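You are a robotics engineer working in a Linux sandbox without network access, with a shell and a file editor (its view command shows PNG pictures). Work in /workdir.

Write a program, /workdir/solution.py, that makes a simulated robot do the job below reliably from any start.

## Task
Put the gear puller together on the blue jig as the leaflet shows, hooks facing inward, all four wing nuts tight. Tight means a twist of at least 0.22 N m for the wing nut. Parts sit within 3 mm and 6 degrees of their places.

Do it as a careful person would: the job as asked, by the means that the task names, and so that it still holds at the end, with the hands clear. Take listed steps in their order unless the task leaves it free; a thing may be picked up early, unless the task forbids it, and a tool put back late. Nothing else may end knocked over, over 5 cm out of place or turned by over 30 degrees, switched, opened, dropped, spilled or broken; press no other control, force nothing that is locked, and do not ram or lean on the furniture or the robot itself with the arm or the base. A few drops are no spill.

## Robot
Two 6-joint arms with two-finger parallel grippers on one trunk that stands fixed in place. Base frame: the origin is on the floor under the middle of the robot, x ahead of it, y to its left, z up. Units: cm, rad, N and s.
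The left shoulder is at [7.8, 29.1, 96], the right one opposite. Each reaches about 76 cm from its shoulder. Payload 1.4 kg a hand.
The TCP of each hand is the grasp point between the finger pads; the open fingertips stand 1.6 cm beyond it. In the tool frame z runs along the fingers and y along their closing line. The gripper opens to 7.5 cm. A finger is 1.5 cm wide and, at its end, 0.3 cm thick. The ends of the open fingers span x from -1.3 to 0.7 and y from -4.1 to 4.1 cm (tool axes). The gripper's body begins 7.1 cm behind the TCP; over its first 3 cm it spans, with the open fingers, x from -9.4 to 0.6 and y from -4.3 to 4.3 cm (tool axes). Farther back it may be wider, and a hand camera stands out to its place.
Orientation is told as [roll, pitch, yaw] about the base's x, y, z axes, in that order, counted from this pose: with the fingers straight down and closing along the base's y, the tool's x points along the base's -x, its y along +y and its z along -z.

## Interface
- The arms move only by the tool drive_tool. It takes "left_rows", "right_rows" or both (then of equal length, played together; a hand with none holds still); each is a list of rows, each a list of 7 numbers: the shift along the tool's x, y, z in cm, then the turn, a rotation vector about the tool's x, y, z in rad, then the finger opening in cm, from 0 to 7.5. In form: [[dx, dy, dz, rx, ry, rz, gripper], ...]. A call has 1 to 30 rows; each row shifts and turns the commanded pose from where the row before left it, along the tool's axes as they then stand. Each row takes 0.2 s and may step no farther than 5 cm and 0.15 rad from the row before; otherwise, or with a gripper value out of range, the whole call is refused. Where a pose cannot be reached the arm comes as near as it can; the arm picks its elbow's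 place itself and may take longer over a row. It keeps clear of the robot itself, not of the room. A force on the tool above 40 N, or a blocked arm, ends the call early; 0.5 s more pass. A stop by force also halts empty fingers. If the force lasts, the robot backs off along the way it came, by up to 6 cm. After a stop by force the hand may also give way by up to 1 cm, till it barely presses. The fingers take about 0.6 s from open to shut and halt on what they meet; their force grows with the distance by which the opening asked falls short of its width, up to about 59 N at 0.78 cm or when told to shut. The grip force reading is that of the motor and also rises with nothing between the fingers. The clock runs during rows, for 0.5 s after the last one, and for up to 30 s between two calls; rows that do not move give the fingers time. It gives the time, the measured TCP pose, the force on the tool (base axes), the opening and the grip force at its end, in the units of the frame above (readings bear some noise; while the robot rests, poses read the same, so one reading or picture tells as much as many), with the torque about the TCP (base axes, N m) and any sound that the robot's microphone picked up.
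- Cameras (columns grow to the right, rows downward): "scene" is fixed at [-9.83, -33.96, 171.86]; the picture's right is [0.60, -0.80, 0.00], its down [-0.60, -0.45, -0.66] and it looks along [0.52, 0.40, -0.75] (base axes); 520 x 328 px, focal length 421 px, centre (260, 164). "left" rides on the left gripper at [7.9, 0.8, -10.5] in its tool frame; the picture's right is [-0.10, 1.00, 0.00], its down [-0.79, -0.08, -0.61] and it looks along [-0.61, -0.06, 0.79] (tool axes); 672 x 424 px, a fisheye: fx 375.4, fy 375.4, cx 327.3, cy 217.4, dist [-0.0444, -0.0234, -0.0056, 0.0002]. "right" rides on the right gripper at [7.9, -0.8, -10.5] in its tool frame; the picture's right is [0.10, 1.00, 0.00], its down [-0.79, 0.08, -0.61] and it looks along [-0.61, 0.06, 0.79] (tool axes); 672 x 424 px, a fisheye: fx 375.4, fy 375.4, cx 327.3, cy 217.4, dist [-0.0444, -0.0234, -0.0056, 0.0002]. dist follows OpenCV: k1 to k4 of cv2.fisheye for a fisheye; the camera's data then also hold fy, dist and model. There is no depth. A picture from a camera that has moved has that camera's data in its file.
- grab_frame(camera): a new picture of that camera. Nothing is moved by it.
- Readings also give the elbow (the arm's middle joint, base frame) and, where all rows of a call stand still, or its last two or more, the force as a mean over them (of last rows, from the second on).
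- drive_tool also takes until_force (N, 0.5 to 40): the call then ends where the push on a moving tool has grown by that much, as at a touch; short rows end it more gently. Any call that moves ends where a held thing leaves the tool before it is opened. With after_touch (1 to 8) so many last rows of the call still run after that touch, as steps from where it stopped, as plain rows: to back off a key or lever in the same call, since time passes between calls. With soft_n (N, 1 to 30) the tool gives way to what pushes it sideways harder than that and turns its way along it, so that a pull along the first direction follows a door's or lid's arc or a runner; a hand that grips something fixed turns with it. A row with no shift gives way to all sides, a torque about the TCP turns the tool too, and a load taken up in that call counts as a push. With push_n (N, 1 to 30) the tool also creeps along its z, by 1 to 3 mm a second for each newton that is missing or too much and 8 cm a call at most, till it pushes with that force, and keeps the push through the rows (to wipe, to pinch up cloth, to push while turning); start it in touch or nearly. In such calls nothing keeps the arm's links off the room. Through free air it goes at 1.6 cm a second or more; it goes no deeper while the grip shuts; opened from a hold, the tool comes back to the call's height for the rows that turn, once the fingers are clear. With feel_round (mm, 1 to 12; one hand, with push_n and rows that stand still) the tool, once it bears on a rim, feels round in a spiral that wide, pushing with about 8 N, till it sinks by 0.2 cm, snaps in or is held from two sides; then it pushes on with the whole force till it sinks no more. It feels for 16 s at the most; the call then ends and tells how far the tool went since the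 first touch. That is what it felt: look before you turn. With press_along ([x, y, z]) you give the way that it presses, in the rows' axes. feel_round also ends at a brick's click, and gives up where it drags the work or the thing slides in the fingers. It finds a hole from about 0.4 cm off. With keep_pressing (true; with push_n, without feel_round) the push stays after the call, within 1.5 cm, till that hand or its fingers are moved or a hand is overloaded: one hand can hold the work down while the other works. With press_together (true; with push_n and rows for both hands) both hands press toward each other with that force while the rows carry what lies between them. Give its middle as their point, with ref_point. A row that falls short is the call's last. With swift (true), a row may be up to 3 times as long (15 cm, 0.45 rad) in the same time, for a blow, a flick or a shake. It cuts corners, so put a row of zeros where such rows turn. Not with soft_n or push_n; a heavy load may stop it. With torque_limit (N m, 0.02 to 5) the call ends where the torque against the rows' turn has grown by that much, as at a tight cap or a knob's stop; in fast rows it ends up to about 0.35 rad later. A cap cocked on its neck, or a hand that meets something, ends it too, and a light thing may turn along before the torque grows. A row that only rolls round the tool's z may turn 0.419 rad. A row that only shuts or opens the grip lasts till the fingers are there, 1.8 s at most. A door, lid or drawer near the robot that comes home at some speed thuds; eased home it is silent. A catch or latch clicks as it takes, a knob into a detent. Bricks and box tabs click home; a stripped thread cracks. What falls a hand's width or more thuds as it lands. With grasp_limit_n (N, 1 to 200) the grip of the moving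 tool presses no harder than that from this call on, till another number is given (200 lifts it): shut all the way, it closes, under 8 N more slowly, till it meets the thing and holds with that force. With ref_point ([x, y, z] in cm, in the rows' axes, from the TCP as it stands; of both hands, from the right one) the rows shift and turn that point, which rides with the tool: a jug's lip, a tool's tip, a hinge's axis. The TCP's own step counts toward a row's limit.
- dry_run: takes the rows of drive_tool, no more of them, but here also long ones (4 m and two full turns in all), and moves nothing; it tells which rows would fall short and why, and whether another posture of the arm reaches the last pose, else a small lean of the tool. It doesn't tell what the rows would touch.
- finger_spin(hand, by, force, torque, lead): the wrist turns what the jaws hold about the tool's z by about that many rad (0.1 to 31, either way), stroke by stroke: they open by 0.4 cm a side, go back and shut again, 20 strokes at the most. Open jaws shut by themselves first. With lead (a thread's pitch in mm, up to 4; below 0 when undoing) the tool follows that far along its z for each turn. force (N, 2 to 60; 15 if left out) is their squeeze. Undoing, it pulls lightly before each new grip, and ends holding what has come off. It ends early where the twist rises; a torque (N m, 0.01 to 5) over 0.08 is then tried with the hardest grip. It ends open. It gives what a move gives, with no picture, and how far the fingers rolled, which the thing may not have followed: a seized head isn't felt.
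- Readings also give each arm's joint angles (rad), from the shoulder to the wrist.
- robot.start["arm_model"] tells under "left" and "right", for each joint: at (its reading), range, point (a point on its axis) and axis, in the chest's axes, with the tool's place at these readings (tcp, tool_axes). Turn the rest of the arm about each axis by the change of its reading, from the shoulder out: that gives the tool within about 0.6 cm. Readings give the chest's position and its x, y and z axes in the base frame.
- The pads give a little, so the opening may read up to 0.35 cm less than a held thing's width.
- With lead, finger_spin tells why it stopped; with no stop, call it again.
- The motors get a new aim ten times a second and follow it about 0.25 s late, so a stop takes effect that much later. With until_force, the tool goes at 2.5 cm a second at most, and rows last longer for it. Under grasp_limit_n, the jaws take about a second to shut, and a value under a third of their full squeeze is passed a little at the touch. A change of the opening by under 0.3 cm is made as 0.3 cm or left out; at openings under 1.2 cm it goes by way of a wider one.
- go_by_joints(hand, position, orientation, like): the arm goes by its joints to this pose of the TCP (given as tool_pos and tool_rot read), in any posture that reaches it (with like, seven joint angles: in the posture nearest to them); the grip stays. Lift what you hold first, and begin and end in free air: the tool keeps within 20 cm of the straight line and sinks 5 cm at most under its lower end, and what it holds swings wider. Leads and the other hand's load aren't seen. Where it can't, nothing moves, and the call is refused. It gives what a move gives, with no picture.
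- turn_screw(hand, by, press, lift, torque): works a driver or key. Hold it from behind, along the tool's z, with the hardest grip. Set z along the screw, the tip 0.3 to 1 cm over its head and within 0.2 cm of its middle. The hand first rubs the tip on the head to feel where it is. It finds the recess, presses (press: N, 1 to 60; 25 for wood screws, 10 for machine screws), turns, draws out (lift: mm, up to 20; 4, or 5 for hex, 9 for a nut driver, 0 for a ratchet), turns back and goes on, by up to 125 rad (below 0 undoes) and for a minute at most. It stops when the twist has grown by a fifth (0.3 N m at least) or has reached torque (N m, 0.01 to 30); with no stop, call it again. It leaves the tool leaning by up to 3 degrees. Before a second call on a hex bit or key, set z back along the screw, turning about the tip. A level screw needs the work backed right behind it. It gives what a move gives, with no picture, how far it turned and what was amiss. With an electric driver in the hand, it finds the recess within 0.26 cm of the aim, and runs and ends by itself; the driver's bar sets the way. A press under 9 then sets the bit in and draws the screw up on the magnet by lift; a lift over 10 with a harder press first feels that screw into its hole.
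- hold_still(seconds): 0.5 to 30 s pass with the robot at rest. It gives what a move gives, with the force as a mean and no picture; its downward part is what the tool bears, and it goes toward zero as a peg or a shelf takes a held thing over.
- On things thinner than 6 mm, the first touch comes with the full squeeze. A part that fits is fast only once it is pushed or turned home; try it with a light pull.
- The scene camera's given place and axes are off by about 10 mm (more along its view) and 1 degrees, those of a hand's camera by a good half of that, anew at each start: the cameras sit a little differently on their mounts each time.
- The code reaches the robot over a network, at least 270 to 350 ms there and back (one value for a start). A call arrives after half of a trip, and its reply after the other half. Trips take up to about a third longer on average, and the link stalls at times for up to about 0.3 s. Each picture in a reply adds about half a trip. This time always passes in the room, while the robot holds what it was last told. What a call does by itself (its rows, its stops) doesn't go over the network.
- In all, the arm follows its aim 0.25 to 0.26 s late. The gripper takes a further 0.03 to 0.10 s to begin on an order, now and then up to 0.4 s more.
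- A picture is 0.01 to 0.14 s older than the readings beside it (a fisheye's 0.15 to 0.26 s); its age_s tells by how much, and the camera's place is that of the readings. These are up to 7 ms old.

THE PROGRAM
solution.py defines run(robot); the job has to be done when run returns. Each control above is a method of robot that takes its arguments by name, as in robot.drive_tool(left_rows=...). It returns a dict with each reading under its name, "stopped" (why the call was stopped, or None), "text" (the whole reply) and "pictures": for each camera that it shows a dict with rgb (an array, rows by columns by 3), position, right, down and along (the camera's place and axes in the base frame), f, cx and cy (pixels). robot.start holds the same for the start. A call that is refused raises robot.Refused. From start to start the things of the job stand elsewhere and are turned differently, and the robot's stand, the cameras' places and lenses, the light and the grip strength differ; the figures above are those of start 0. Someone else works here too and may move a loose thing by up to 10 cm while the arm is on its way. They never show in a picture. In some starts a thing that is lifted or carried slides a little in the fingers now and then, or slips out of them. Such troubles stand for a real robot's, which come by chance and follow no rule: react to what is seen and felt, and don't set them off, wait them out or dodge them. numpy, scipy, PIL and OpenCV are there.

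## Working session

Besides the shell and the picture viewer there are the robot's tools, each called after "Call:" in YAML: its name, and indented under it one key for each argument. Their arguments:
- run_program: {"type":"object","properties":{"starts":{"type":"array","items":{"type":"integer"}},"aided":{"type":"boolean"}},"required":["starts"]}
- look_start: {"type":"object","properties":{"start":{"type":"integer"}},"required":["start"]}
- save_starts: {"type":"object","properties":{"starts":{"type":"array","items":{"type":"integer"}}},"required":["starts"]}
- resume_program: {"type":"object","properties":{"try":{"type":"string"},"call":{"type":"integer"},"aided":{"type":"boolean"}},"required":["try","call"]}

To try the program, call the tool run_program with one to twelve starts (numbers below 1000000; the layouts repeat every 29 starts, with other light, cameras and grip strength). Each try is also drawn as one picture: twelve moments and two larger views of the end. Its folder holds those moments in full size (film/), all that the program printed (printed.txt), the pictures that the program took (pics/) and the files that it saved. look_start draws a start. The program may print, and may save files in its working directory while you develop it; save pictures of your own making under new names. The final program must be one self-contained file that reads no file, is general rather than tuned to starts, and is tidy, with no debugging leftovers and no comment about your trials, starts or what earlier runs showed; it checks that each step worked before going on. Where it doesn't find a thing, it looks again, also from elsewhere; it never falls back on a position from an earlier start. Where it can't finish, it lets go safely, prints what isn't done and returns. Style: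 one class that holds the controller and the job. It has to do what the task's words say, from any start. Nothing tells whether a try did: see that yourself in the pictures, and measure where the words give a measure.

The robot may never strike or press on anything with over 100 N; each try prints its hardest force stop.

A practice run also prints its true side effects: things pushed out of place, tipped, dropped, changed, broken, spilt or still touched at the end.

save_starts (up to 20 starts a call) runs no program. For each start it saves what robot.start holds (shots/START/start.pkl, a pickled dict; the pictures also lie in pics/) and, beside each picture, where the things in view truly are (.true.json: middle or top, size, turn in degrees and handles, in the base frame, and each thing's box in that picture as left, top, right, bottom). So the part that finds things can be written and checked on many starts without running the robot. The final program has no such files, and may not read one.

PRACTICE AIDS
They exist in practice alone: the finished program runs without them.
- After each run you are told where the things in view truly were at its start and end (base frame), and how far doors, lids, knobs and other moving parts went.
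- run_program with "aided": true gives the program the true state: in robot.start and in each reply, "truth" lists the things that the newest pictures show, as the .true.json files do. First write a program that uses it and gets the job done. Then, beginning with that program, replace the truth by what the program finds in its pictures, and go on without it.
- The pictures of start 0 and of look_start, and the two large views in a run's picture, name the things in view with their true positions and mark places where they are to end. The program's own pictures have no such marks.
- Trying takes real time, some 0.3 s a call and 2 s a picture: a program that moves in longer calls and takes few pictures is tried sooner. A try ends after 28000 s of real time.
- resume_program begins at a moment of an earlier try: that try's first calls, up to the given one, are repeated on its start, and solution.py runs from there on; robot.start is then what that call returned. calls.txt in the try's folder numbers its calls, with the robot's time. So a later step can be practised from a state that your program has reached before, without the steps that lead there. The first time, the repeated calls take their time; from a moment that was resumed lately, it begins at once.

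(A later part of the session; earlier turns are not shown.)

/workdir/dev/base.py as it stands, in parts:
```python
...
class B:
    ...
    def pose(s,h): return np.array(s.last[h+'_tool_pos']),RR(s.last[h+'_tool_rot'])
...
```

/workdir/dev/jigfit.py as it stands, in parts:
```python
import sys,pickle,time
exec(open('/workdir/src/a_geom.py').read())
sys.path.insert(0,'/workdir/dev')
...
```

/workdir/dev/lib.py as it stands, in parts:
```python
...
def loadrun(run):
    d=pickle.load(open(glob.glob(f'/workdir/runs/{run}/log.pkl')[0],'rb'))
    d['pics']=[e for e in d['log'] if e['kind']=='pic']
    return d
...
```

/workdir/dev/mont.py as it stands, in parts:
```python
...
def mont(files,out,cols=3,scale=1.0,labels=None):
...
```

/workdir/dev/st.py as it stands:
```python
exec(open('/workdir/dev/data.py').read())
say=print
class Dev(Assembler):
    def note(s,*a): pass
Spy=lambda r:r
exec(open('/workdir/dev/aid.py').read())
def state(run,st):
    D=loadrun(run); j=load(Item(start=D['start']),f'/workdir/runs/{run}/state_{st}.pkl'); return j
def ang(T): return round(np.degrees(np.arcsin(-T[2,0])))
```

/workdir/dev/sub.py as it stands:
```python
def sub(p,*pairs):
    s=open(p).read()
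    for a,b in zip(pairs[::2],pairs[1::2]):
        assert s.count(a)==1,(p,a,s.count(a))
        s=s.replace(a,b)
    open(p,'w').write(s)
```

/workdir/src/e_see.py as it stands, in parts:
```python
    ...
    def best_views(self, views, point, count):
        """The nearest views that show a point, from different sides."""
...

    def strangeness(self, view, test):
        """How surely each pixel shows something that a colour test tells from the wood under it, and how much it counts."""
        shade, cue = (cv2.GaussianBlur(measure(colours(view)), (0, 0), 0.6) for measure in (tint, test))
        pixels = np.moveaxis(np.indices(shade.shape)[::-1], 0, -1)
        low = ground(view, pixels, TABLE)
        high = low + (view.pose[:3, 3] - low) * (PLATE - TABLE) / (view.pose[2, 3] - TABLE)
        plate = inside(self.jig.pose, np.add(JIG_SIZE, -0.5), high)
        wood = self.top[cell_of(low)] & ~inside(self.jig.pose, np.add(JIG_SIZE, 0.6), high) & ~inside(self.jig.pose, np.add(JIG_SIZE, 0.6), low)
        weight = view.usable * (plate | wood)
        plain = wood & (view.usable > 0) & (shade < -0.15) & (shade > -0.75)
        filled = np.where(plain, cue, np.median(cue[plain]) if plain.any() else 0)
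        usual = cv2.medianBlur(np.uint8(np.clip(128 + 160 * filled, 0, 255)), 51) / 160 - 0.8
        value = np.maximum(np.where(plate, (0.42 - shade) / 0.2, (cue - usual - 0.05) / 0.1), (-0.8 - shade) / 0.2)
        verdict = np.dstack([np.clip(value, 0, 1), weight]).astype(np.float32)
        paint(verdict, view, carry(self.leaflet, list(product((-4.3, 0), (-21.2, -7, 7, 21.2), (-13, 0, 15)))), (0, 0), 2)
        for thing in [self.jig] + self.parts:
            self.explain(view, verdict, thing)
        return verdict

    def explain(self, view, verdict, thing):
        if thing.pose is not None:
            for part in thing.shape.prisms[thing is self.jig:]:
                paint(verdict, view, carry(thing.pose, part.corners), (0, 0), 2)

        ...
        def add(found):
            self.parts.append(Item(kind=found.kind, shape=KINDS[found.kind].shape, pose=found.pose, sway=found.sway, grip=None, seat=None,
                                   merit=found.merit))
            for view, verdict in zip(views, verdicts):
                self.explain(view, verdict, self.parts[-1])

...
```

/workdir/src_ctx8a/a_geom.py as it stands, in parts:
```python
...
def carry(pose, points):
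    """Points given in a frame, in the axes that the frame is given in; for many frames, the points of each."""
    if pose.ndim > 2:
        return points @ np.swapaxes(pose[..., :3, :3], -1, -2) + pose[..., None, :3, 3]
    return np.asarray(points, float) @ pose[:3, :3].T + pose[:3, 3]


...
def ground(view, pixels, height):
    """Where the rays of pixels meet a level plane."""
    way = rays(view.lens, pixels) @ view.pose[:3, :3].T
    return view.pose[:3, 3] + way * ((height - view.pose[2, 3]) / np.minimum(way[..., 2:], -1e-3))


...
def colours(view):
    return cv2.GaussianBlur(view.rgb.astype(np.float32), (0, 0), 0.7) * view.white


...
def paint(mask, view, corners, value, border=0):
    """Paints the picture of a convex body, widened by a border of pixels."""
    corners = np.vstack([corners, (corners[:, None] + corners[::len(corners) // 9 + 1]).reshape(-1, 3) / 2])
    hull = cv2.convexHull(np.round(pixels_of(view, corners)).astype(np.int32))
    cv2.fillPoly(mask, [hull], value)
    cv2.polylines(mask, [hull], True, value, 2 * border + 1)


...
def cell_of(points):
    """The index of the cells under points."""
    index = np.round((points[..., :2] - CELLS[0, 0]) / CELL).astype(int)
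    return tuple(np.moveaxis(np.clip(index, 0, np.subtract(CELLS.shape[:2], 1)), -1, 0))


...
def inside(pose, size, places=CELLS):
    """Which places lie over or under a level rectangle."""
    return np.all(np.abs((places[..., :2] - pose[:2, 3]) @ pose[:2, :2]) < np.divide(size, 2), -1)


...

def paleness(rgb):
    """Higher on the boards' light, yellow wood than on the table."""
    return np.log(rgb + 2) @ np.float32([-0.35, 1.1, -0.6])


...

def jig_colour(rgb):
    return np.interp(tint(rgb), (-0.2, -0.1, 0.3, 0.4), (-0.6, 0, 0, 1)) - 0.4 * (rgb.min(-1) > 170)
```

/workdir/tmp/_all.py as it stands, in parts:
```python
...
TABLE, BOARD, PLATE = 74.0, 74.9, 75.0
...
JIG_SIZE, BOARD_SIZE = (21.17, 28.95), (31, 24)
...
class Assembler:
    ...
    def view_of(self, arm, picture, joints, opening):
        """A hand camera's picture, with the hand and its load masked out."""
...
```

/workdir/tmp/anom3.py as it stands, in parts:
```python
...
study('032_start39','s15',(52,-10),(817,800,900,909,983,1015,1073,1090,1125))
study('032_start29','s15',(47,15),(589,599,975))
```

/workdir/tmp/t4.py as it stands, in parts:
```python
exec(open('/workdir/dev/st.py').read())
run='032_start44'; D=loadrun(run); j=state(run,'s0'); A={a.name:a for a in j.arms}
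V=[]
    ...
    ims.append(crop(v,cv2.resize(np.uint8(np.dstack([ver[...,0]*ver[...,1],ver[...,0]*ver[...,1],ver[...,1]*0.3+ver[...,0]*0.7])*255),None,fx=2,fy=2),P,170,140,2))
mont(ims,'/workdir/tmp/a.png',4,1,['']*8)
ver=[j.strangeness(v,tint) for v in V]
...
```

```bash
cd /workdir; (python3 dev/det.py 0 1 2 3 4 5 6 7 8 9 10 11 12 13 > tmp/d1_old.txt &  python3 dev/det.py 14 15 16 17 18 19 20 21 23 25 26 27 28 > tmp/d2_old.txt; wait); cat tmp/d1_old.txt tmp/d2_old.txt | sed -E 's/link:[0-9.,]+ washer:[0-9.,]+//; s/n[0-9]+ boards//' | paste -sd' ' | sed -E 's/ ([0-9]+: t)/\n\1/g' | cut -c1-230
```

```text
0: t 4+36  [[0.51, 0.54], [0.3, 0.59]] missing {}    bolt:0.72,0.64,0.56,0.55  nut:0.69,0.65,0.65,0.60 jaw:0.76,0.58 yoke:0.72
1: t 4+33  [[0.63, 0.69], [0.36, 0.68]] missing {}    bolt:0.77,0.70,0.70,0.69  nut:0.71,0.71,0.70,0.67 jaw:0.74,0.72 yoke:0.60
2: t 4+33  [[0.6, 0.69], [0.31, 0.56]] missing {}    bolt:0.75,0.70,0.65,0.45  nut:0.78,0.69,0.67,0.65 jaw:0.82,0.73 yoke:0.75
3: t 4+36  [[0.54, 0.62], [0.29, 0.51]] missing {}    ?? bolt [67.5, -33.7, 76.0] t0 d=4.8 tilt=0.002742195753837851    bolt:0.70,0.68,0.62,0.59  nut:0.73,0.71,0.65,0.55 jaw:0.80,0.78 yoke:0.58
4: t 4+31  [[0.55, 0.58], [0.32, 0.57]] missing {}    bolt:0.76,0.67,0.63,0.61  nut:0.79,0.78,0.65,0.65 jaw:0.77,0.65 yoke:0.73
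5: t 4+33  [[0.61, 0.72], [0.35, 0.63]] missing {}    bolt:0.74,0.69,0.64,0.63  nut:0.69,0.68,0.68,0.66 jaw:0.85,0.64 yoke:0.77
6: t 4+33  [[0.61, 0.68], [0.35, 0.66]] missing {}    bolt:0.73,0.72,0.67,0.66  nut:0.70,0.68,0.67,0.65 jaw:0.72,0.71 yoke:0.73
7: t 4+31  [[0.6, 0.65], [0.33, 0.67]] missing {}    bolt:0.80,0.77,0.72,0.66  nut:0.77,0.75,0.74,0.74 jaw:0.76,0.72 yoke:0.78
8: t 4+39  [[0.51, 0.53], [0.31, 0.55]] missing {}    bolt:0.73,0.66,0.65,0.54  nut:0.74,0.71,0.67,0.60 jaw:0.72,0.68 yoke:0.73
9: t 4+31  [[0.62, 0.6], [0.31, 0.64]] missing {}    bolt:0.67,0.64,0.61,0.60  nut:0.73,0.72,0.71,0.71 jaw:0.64,0.61 yoke:0.67
10: t 4+35  [[0.54, 0.6], [0.38, 0.66]] missing {}    bolt:0.65,0.64,0.64,0.55  nut:0.68,0.66,0.64,0.42 jaw:0.86,0.63 yoke:0.77
11: t 4+38  [[0.65, 0.65], [0.36, 0.69]] missing {}    bolt:0.71,0.69,0.63,0.62  nut:0.73,0.70,0.69,0.61 jaw:0.69,0.56 yoke:0.75
12: t 4+38  [[0.56, 0.51], [0.28, 0.51]] missing {}    bolt:0.70,0.68,0.67,0.58  nut:0.65,0.65,0.62,0.62 jaw:0.75,0.69 yoke:0.76
13: t 3+34  [[0.57, 0.59], [0.25, 0.47]] missing {}    bolt:0.68,0.63,0.57,0.56  nut:0.66,0.66,0.59,0.53 jaw:0.58,0.51 yoke:0.60
14: t 4+32  [[0.62, 0.67], [0.32, 0.55]] missing {}    bolt:0.80,0.71,0.69,0.66  nut:0.78,0.75,0.66,0.64 jaw:0.75,0.62 yoke:0.71
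15: t 4+43  [[0.56, 0.62], [0.35, 0.73]] missing {}    bolt:0.61,0.60,0.58,0.45  nut:0.73,0.57,0.56,0.51 jaw:0.77,0.76 yoke:0.73
16: t 4+47  [[0.58, 0.61], [0.34, 0.62]] missing {}    bolt:0.74,0.70,0.54,0.54  nut:0.70,0.64,0.63,0.61 jaw:0.66,0.60 yoke:0.67
17: t 4+30  [[0.67, 0.71], [0.37, 0.67]] missing {}    bolt:0.69,0.66,0.63,0.58  nut:0.80,0.67,0.63,0.62 jaw:0.74,0.73 yoke:0.69
18: t 4+32  [[0.63, 0.6], [0.32, 0.58]] missing {}    bolt:0.70,0.69,0.56,0.53  nut:0.79,0.78,0.77,0.76 jaw:0.72,0.55 yoke:0.61
19: t 4+36  [[0.56, 0.56], [0.28, 0.53]] missing {}    bolt:0.69,0.66,0.57,0.47  nut:0.71,0.68,0.61,0.58 jaw:0.61,0.56 yoke:0.66
20: t 4+43  [[0.62, 0.63], [0.28, 0.57]] missing {}    bolt:0.68,0.66,0.57,0.54  nut:0.72,0.68,0.64,0.57 jaw:0.75,0.70 yoke:0.63
21: t 4+31  [[0.59, 0.57], [0.31, 0.52]] missing {}    bolt:0.65,0.64,0.54,0.51  nut:0.78,0.73,0.66,0.63 jaw:0.68,0.58 yoke:0.61
23: t 4+41  [[0.52, 0.56], [0.28, 0.52]] missing {}    bolt:0.62,0.57,0.57,0.39  nut:0.74,0.74,0.72,0.58 jaw:0.77,0.74 yoke:0.70
25: t 4+33  [[0.52, 0.55], [0.34, 0.62]] missing {}    bolt:0.63,0.62,0.54,0.53  nut:0.68,0.68,0.63,0.60 jaw:0.73,0.64 yoke:0.70
26: t 4+48  [[0.64, 0.66], [0.36, 0.65]] missing {}    bolt:0.63,0.61,0.61,0.60  nut:0.76,0.75,0.71,0.66 jaw:0.71,0.70 yoke:0.73
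27: t 4+33  [[0.61, 0.62], [0.34, 0.67]] missing {}    bolt:0.66,0.65,0.65,0.55  nut:0.75,0.74,0.73,0.65 jaw:0.83,0.72 yoke:0.78
28: t 3+34  [[0.61, 0.66], [0.31, 0.61]] missing {}    bolt:0.61,0.61,0.60,0.59  nut:0.81,0.73,0.58,0.54 jaw:0.73,0.69 yoke:0.67
```

```bash
cd /workdir; cp src/e_see.py tmp/e_see_old.py; python3 - <<'E'
exec(open('dev/sub.py').read())
s=open('src/e_see.py').read()
a=s.index("    def strangeness"); b=s.index("        paint(verdict, view, carry(self.leaflet")
s=s[:a]+'''    def strangeness(self, view, test):
        """How surely each pixel shows something that a colour test tells from the wood under it, and how much it counts."""
        shade, cue, light = (cv2.GaussianBlur(measure(colours(view)), (0, 0), 0.6) for measure in (tint, test, brightness))
        pixels = np.moveaxis(np.indices(shade.shape)[::-1], 0, -1)
        low = ground(view, pixels, TABLE)
        high = low + (view.pose[:3, 3] - low) * (PLATE - TABLE) / (view.pose[2, 3] - TABLE)
        plate = inside(self.jig.pose, np.add(JIG_SIZE, -0.5), high)
        wood = self.top[cell_of(low)] & ~inside(self.jig.pose, np.add(JIG_SIZE, 0.6), high) & ~inside(self.jig.pose, np.add(JIG_SIZE, 0.6), low)
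        tops, rims = (np.any([inside(board.pose, np.add(BOARD_SIZE, more), places) for board in self.fixtures[1:] for places in heights], 0)
                      for more, heights in ((-0.8, [high]), (0.8, [low, high])))
        plain = wood & (view.usable > 0) & (shade < -0.15) & (shade > -0.75)
        on_table = (cue - usual(cue, plain & ~rims) - 0.05) / 0.1
        on_board = np.maximum((cue - usual(cue, plain & tops) - 0.08) / 0.1, (usual(light, plain & tops) - light - 0.45) / 0.3 * (test is tint))
        value = np.select([plate, tops, rims], [(0.42 - shade) / 0.2, on_board, np.minimum(on_table, on_board)], on_table)
        verdict = np.dstack([np.clip(np.maximum(value, (-0.8 - shade) / 0.2), 0, 1), view.usable * (plate | wood)]).astype(np.float32)
'''+s[b:]
open('src/e_see.py','w').write(s)
sub('src/a_geom.py','''def paleness(rgb):''','''def brightness(rgb):
    return np.log(rgb.mean(-1) + 2)


def paleness(rgb):''','''def jig_colour(rgb):''','''def usual(measure, plain):
    """The median of a measure over the plain pixels round each pixel."""
    middle = np.median(measure[plain]) if plain.any() else measure.mean()
    return middle + cv2.medianBlur(np.uint8(np.clip(128.5 + 160 * (measure - middle) * plain, 0, 255)), 51) / 160 - 0.8


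def jig_colour(rgb):''')
E
cat > tmp/t5.py <<'E'
exec(open('/workdir/dev/st.py').read())
import textwrap
o=open('/workdir/tmp/e_see_old.py').read(); exec(textwrap.dedent(o[o.index("    def strangeness"):o.index("    def explain")]))
ims=[]
for run,fx in (('032_start44',1),('032_start33',1),('032_start53',2),('032_start29',1)):
    D=loadrun(run); j=state(run,'s0'); A={a.name:a for a in j.arms}; V=[]
    for e in D['pics'][:48]:
        p=dict(e['pic']);p['rgb']=rgb(e); V.append(j.view_of(A[e['h']],p,e['q'],e['op']))
    P=carry(j.fixtures[fx].pose,(-8,0,0)); v=j.best_views(V,P,4)[1]; j.parts=[]
    show=lambda ver:np.uint8(np.dstack([ver[...,0]*ver[...,1],ver[...,0]*ver[...,1],ver[...,1]*0.3+ver[...,0]*0.7])*255)
    t=time.time(); new=j.strangeness(v,tint); print(time.time()-t)
    ims+=[cv2.resize(x[::-1,::-1],None,fx=.7,fy=.7,interpolation=cv2.INTER_AREA) for x in (v.rgb[:,:,::-1].copy(),show(strangeness(j,v,tint)),show(new))]
mont(ims,'/workdir/tmp/a.png',3,1,['']*len(ims))
E
python3 tmp/t5.py
```

```text
0.15019011497497559
0.12369322776794434
0.12229490280151367
0.12682294845581055
```

View /workdir/tmp/a.png

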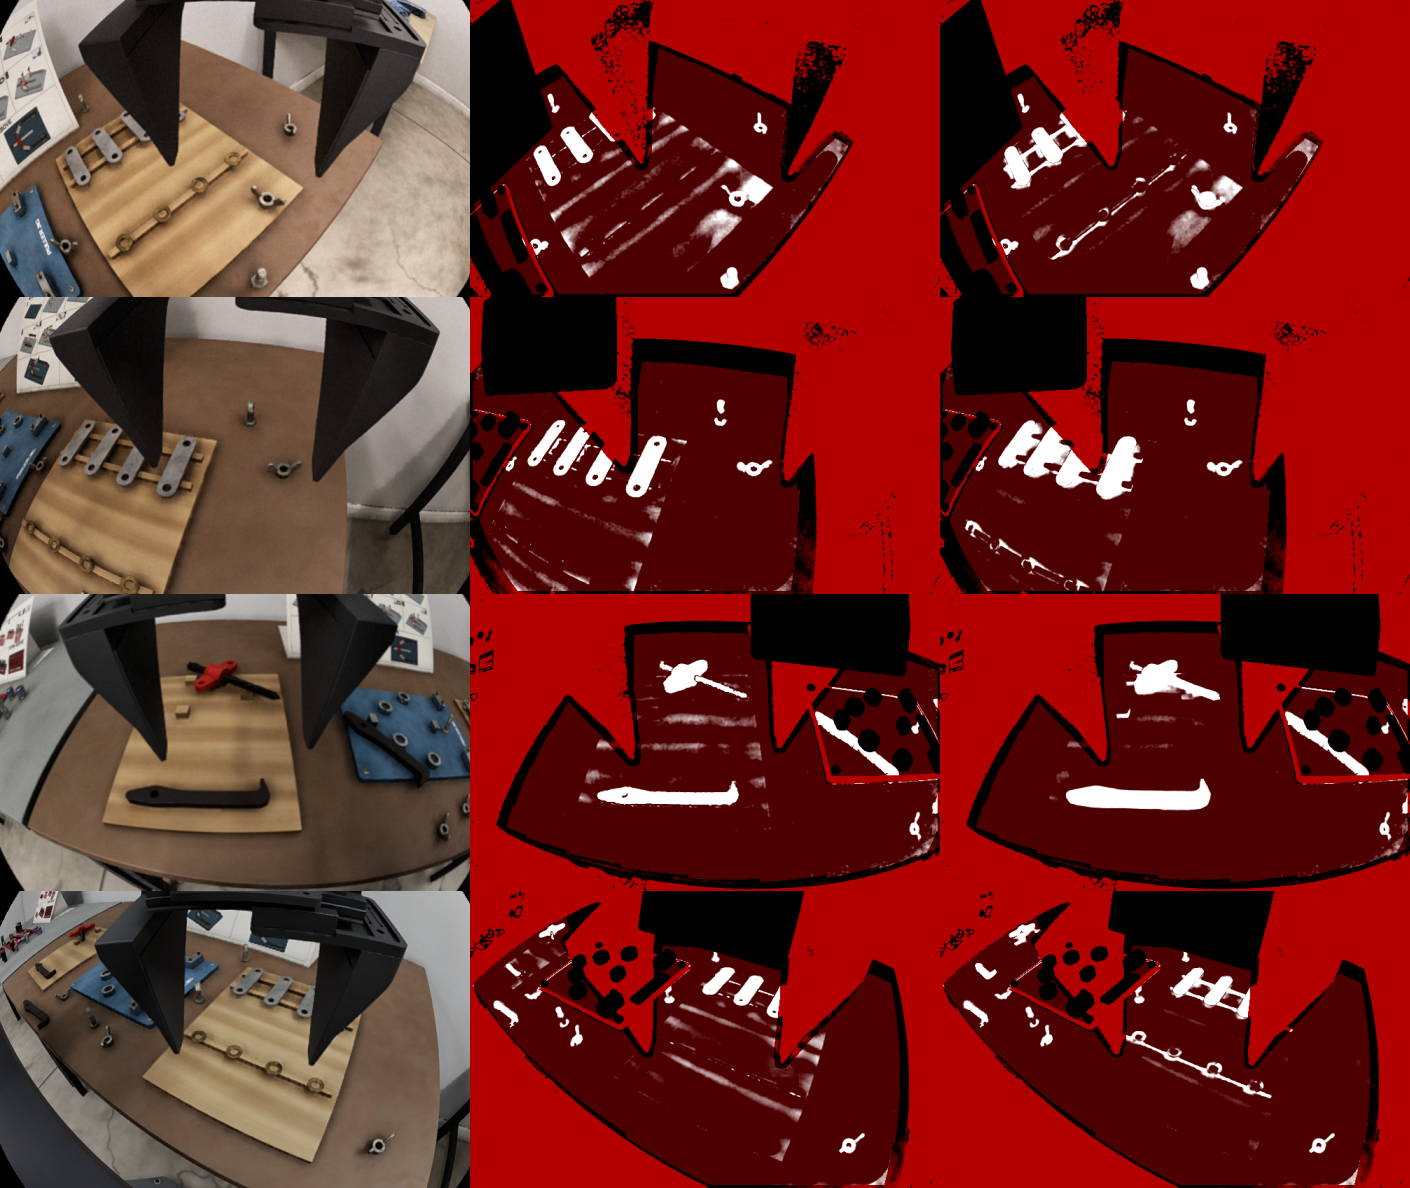

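```bash
cd /workdir; ls; wc -l src/*; cat dev/build.sh; cat dev/full.py
```

```text
__pycache__
dev
pics
runs
shots
solution.py
src
src_ctx3
src_ctx5
src_ctx6
src_ctx7a
src_ctx8a
start0
tmp
   427 src/a_geom.py
   209 src/b_shapes.py
   123 src/c_arm.py
   247 src/d_ctl.py
   115 src/e_cal.py
   193 src/e_see.py
    76 src/e_sur.py
   164 src/f_plan.py
    85 src/g_job.py
   231 src/h_place.py
   135 src/i_nut.py
    87 src/j_main.py
     4 src/z_run.py
  2096 total
#!/bin/bash
# usage: build.sh [experiment.py]
cd /workdir
if [ -n "$1" ]; then cat src/[a-y]_*.py dev/hooks.py dev/aid.py $1 > solution.py; else cat src/*.py > solution.py; fi
python3 -m py_compile solution.py && wc -l solution.py
LIMIT=65
class Full(Dev):
    def fill(s,seat):
        k=s.seats.index(seat); dump(s,f's{k}'); s.save(); say('######## seat',k,seat.kind,'t',s.now['time_s'],'cpu',round(time.process_time()),'real',round((time.time()-T_START)/60,1))
        super().fill(seat)
    def get_ready(s):
        super().get_ready()
        for p in s.parts: say('part',p.kind,p.pose[:3,3].round(1),'up',fmt(float(p.pose[2,2])),'merit',fmt(p.merit))
def run(robot):
    j=Full(robot)
    try: j.work(); say('END',j.now['time_s'],'cpu',time.process_time(),'real',round((time.time()-T_START)/60,1))
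    except Exception: say(traceback.format_exc()); print('crashed')
    finally: j.save()
```

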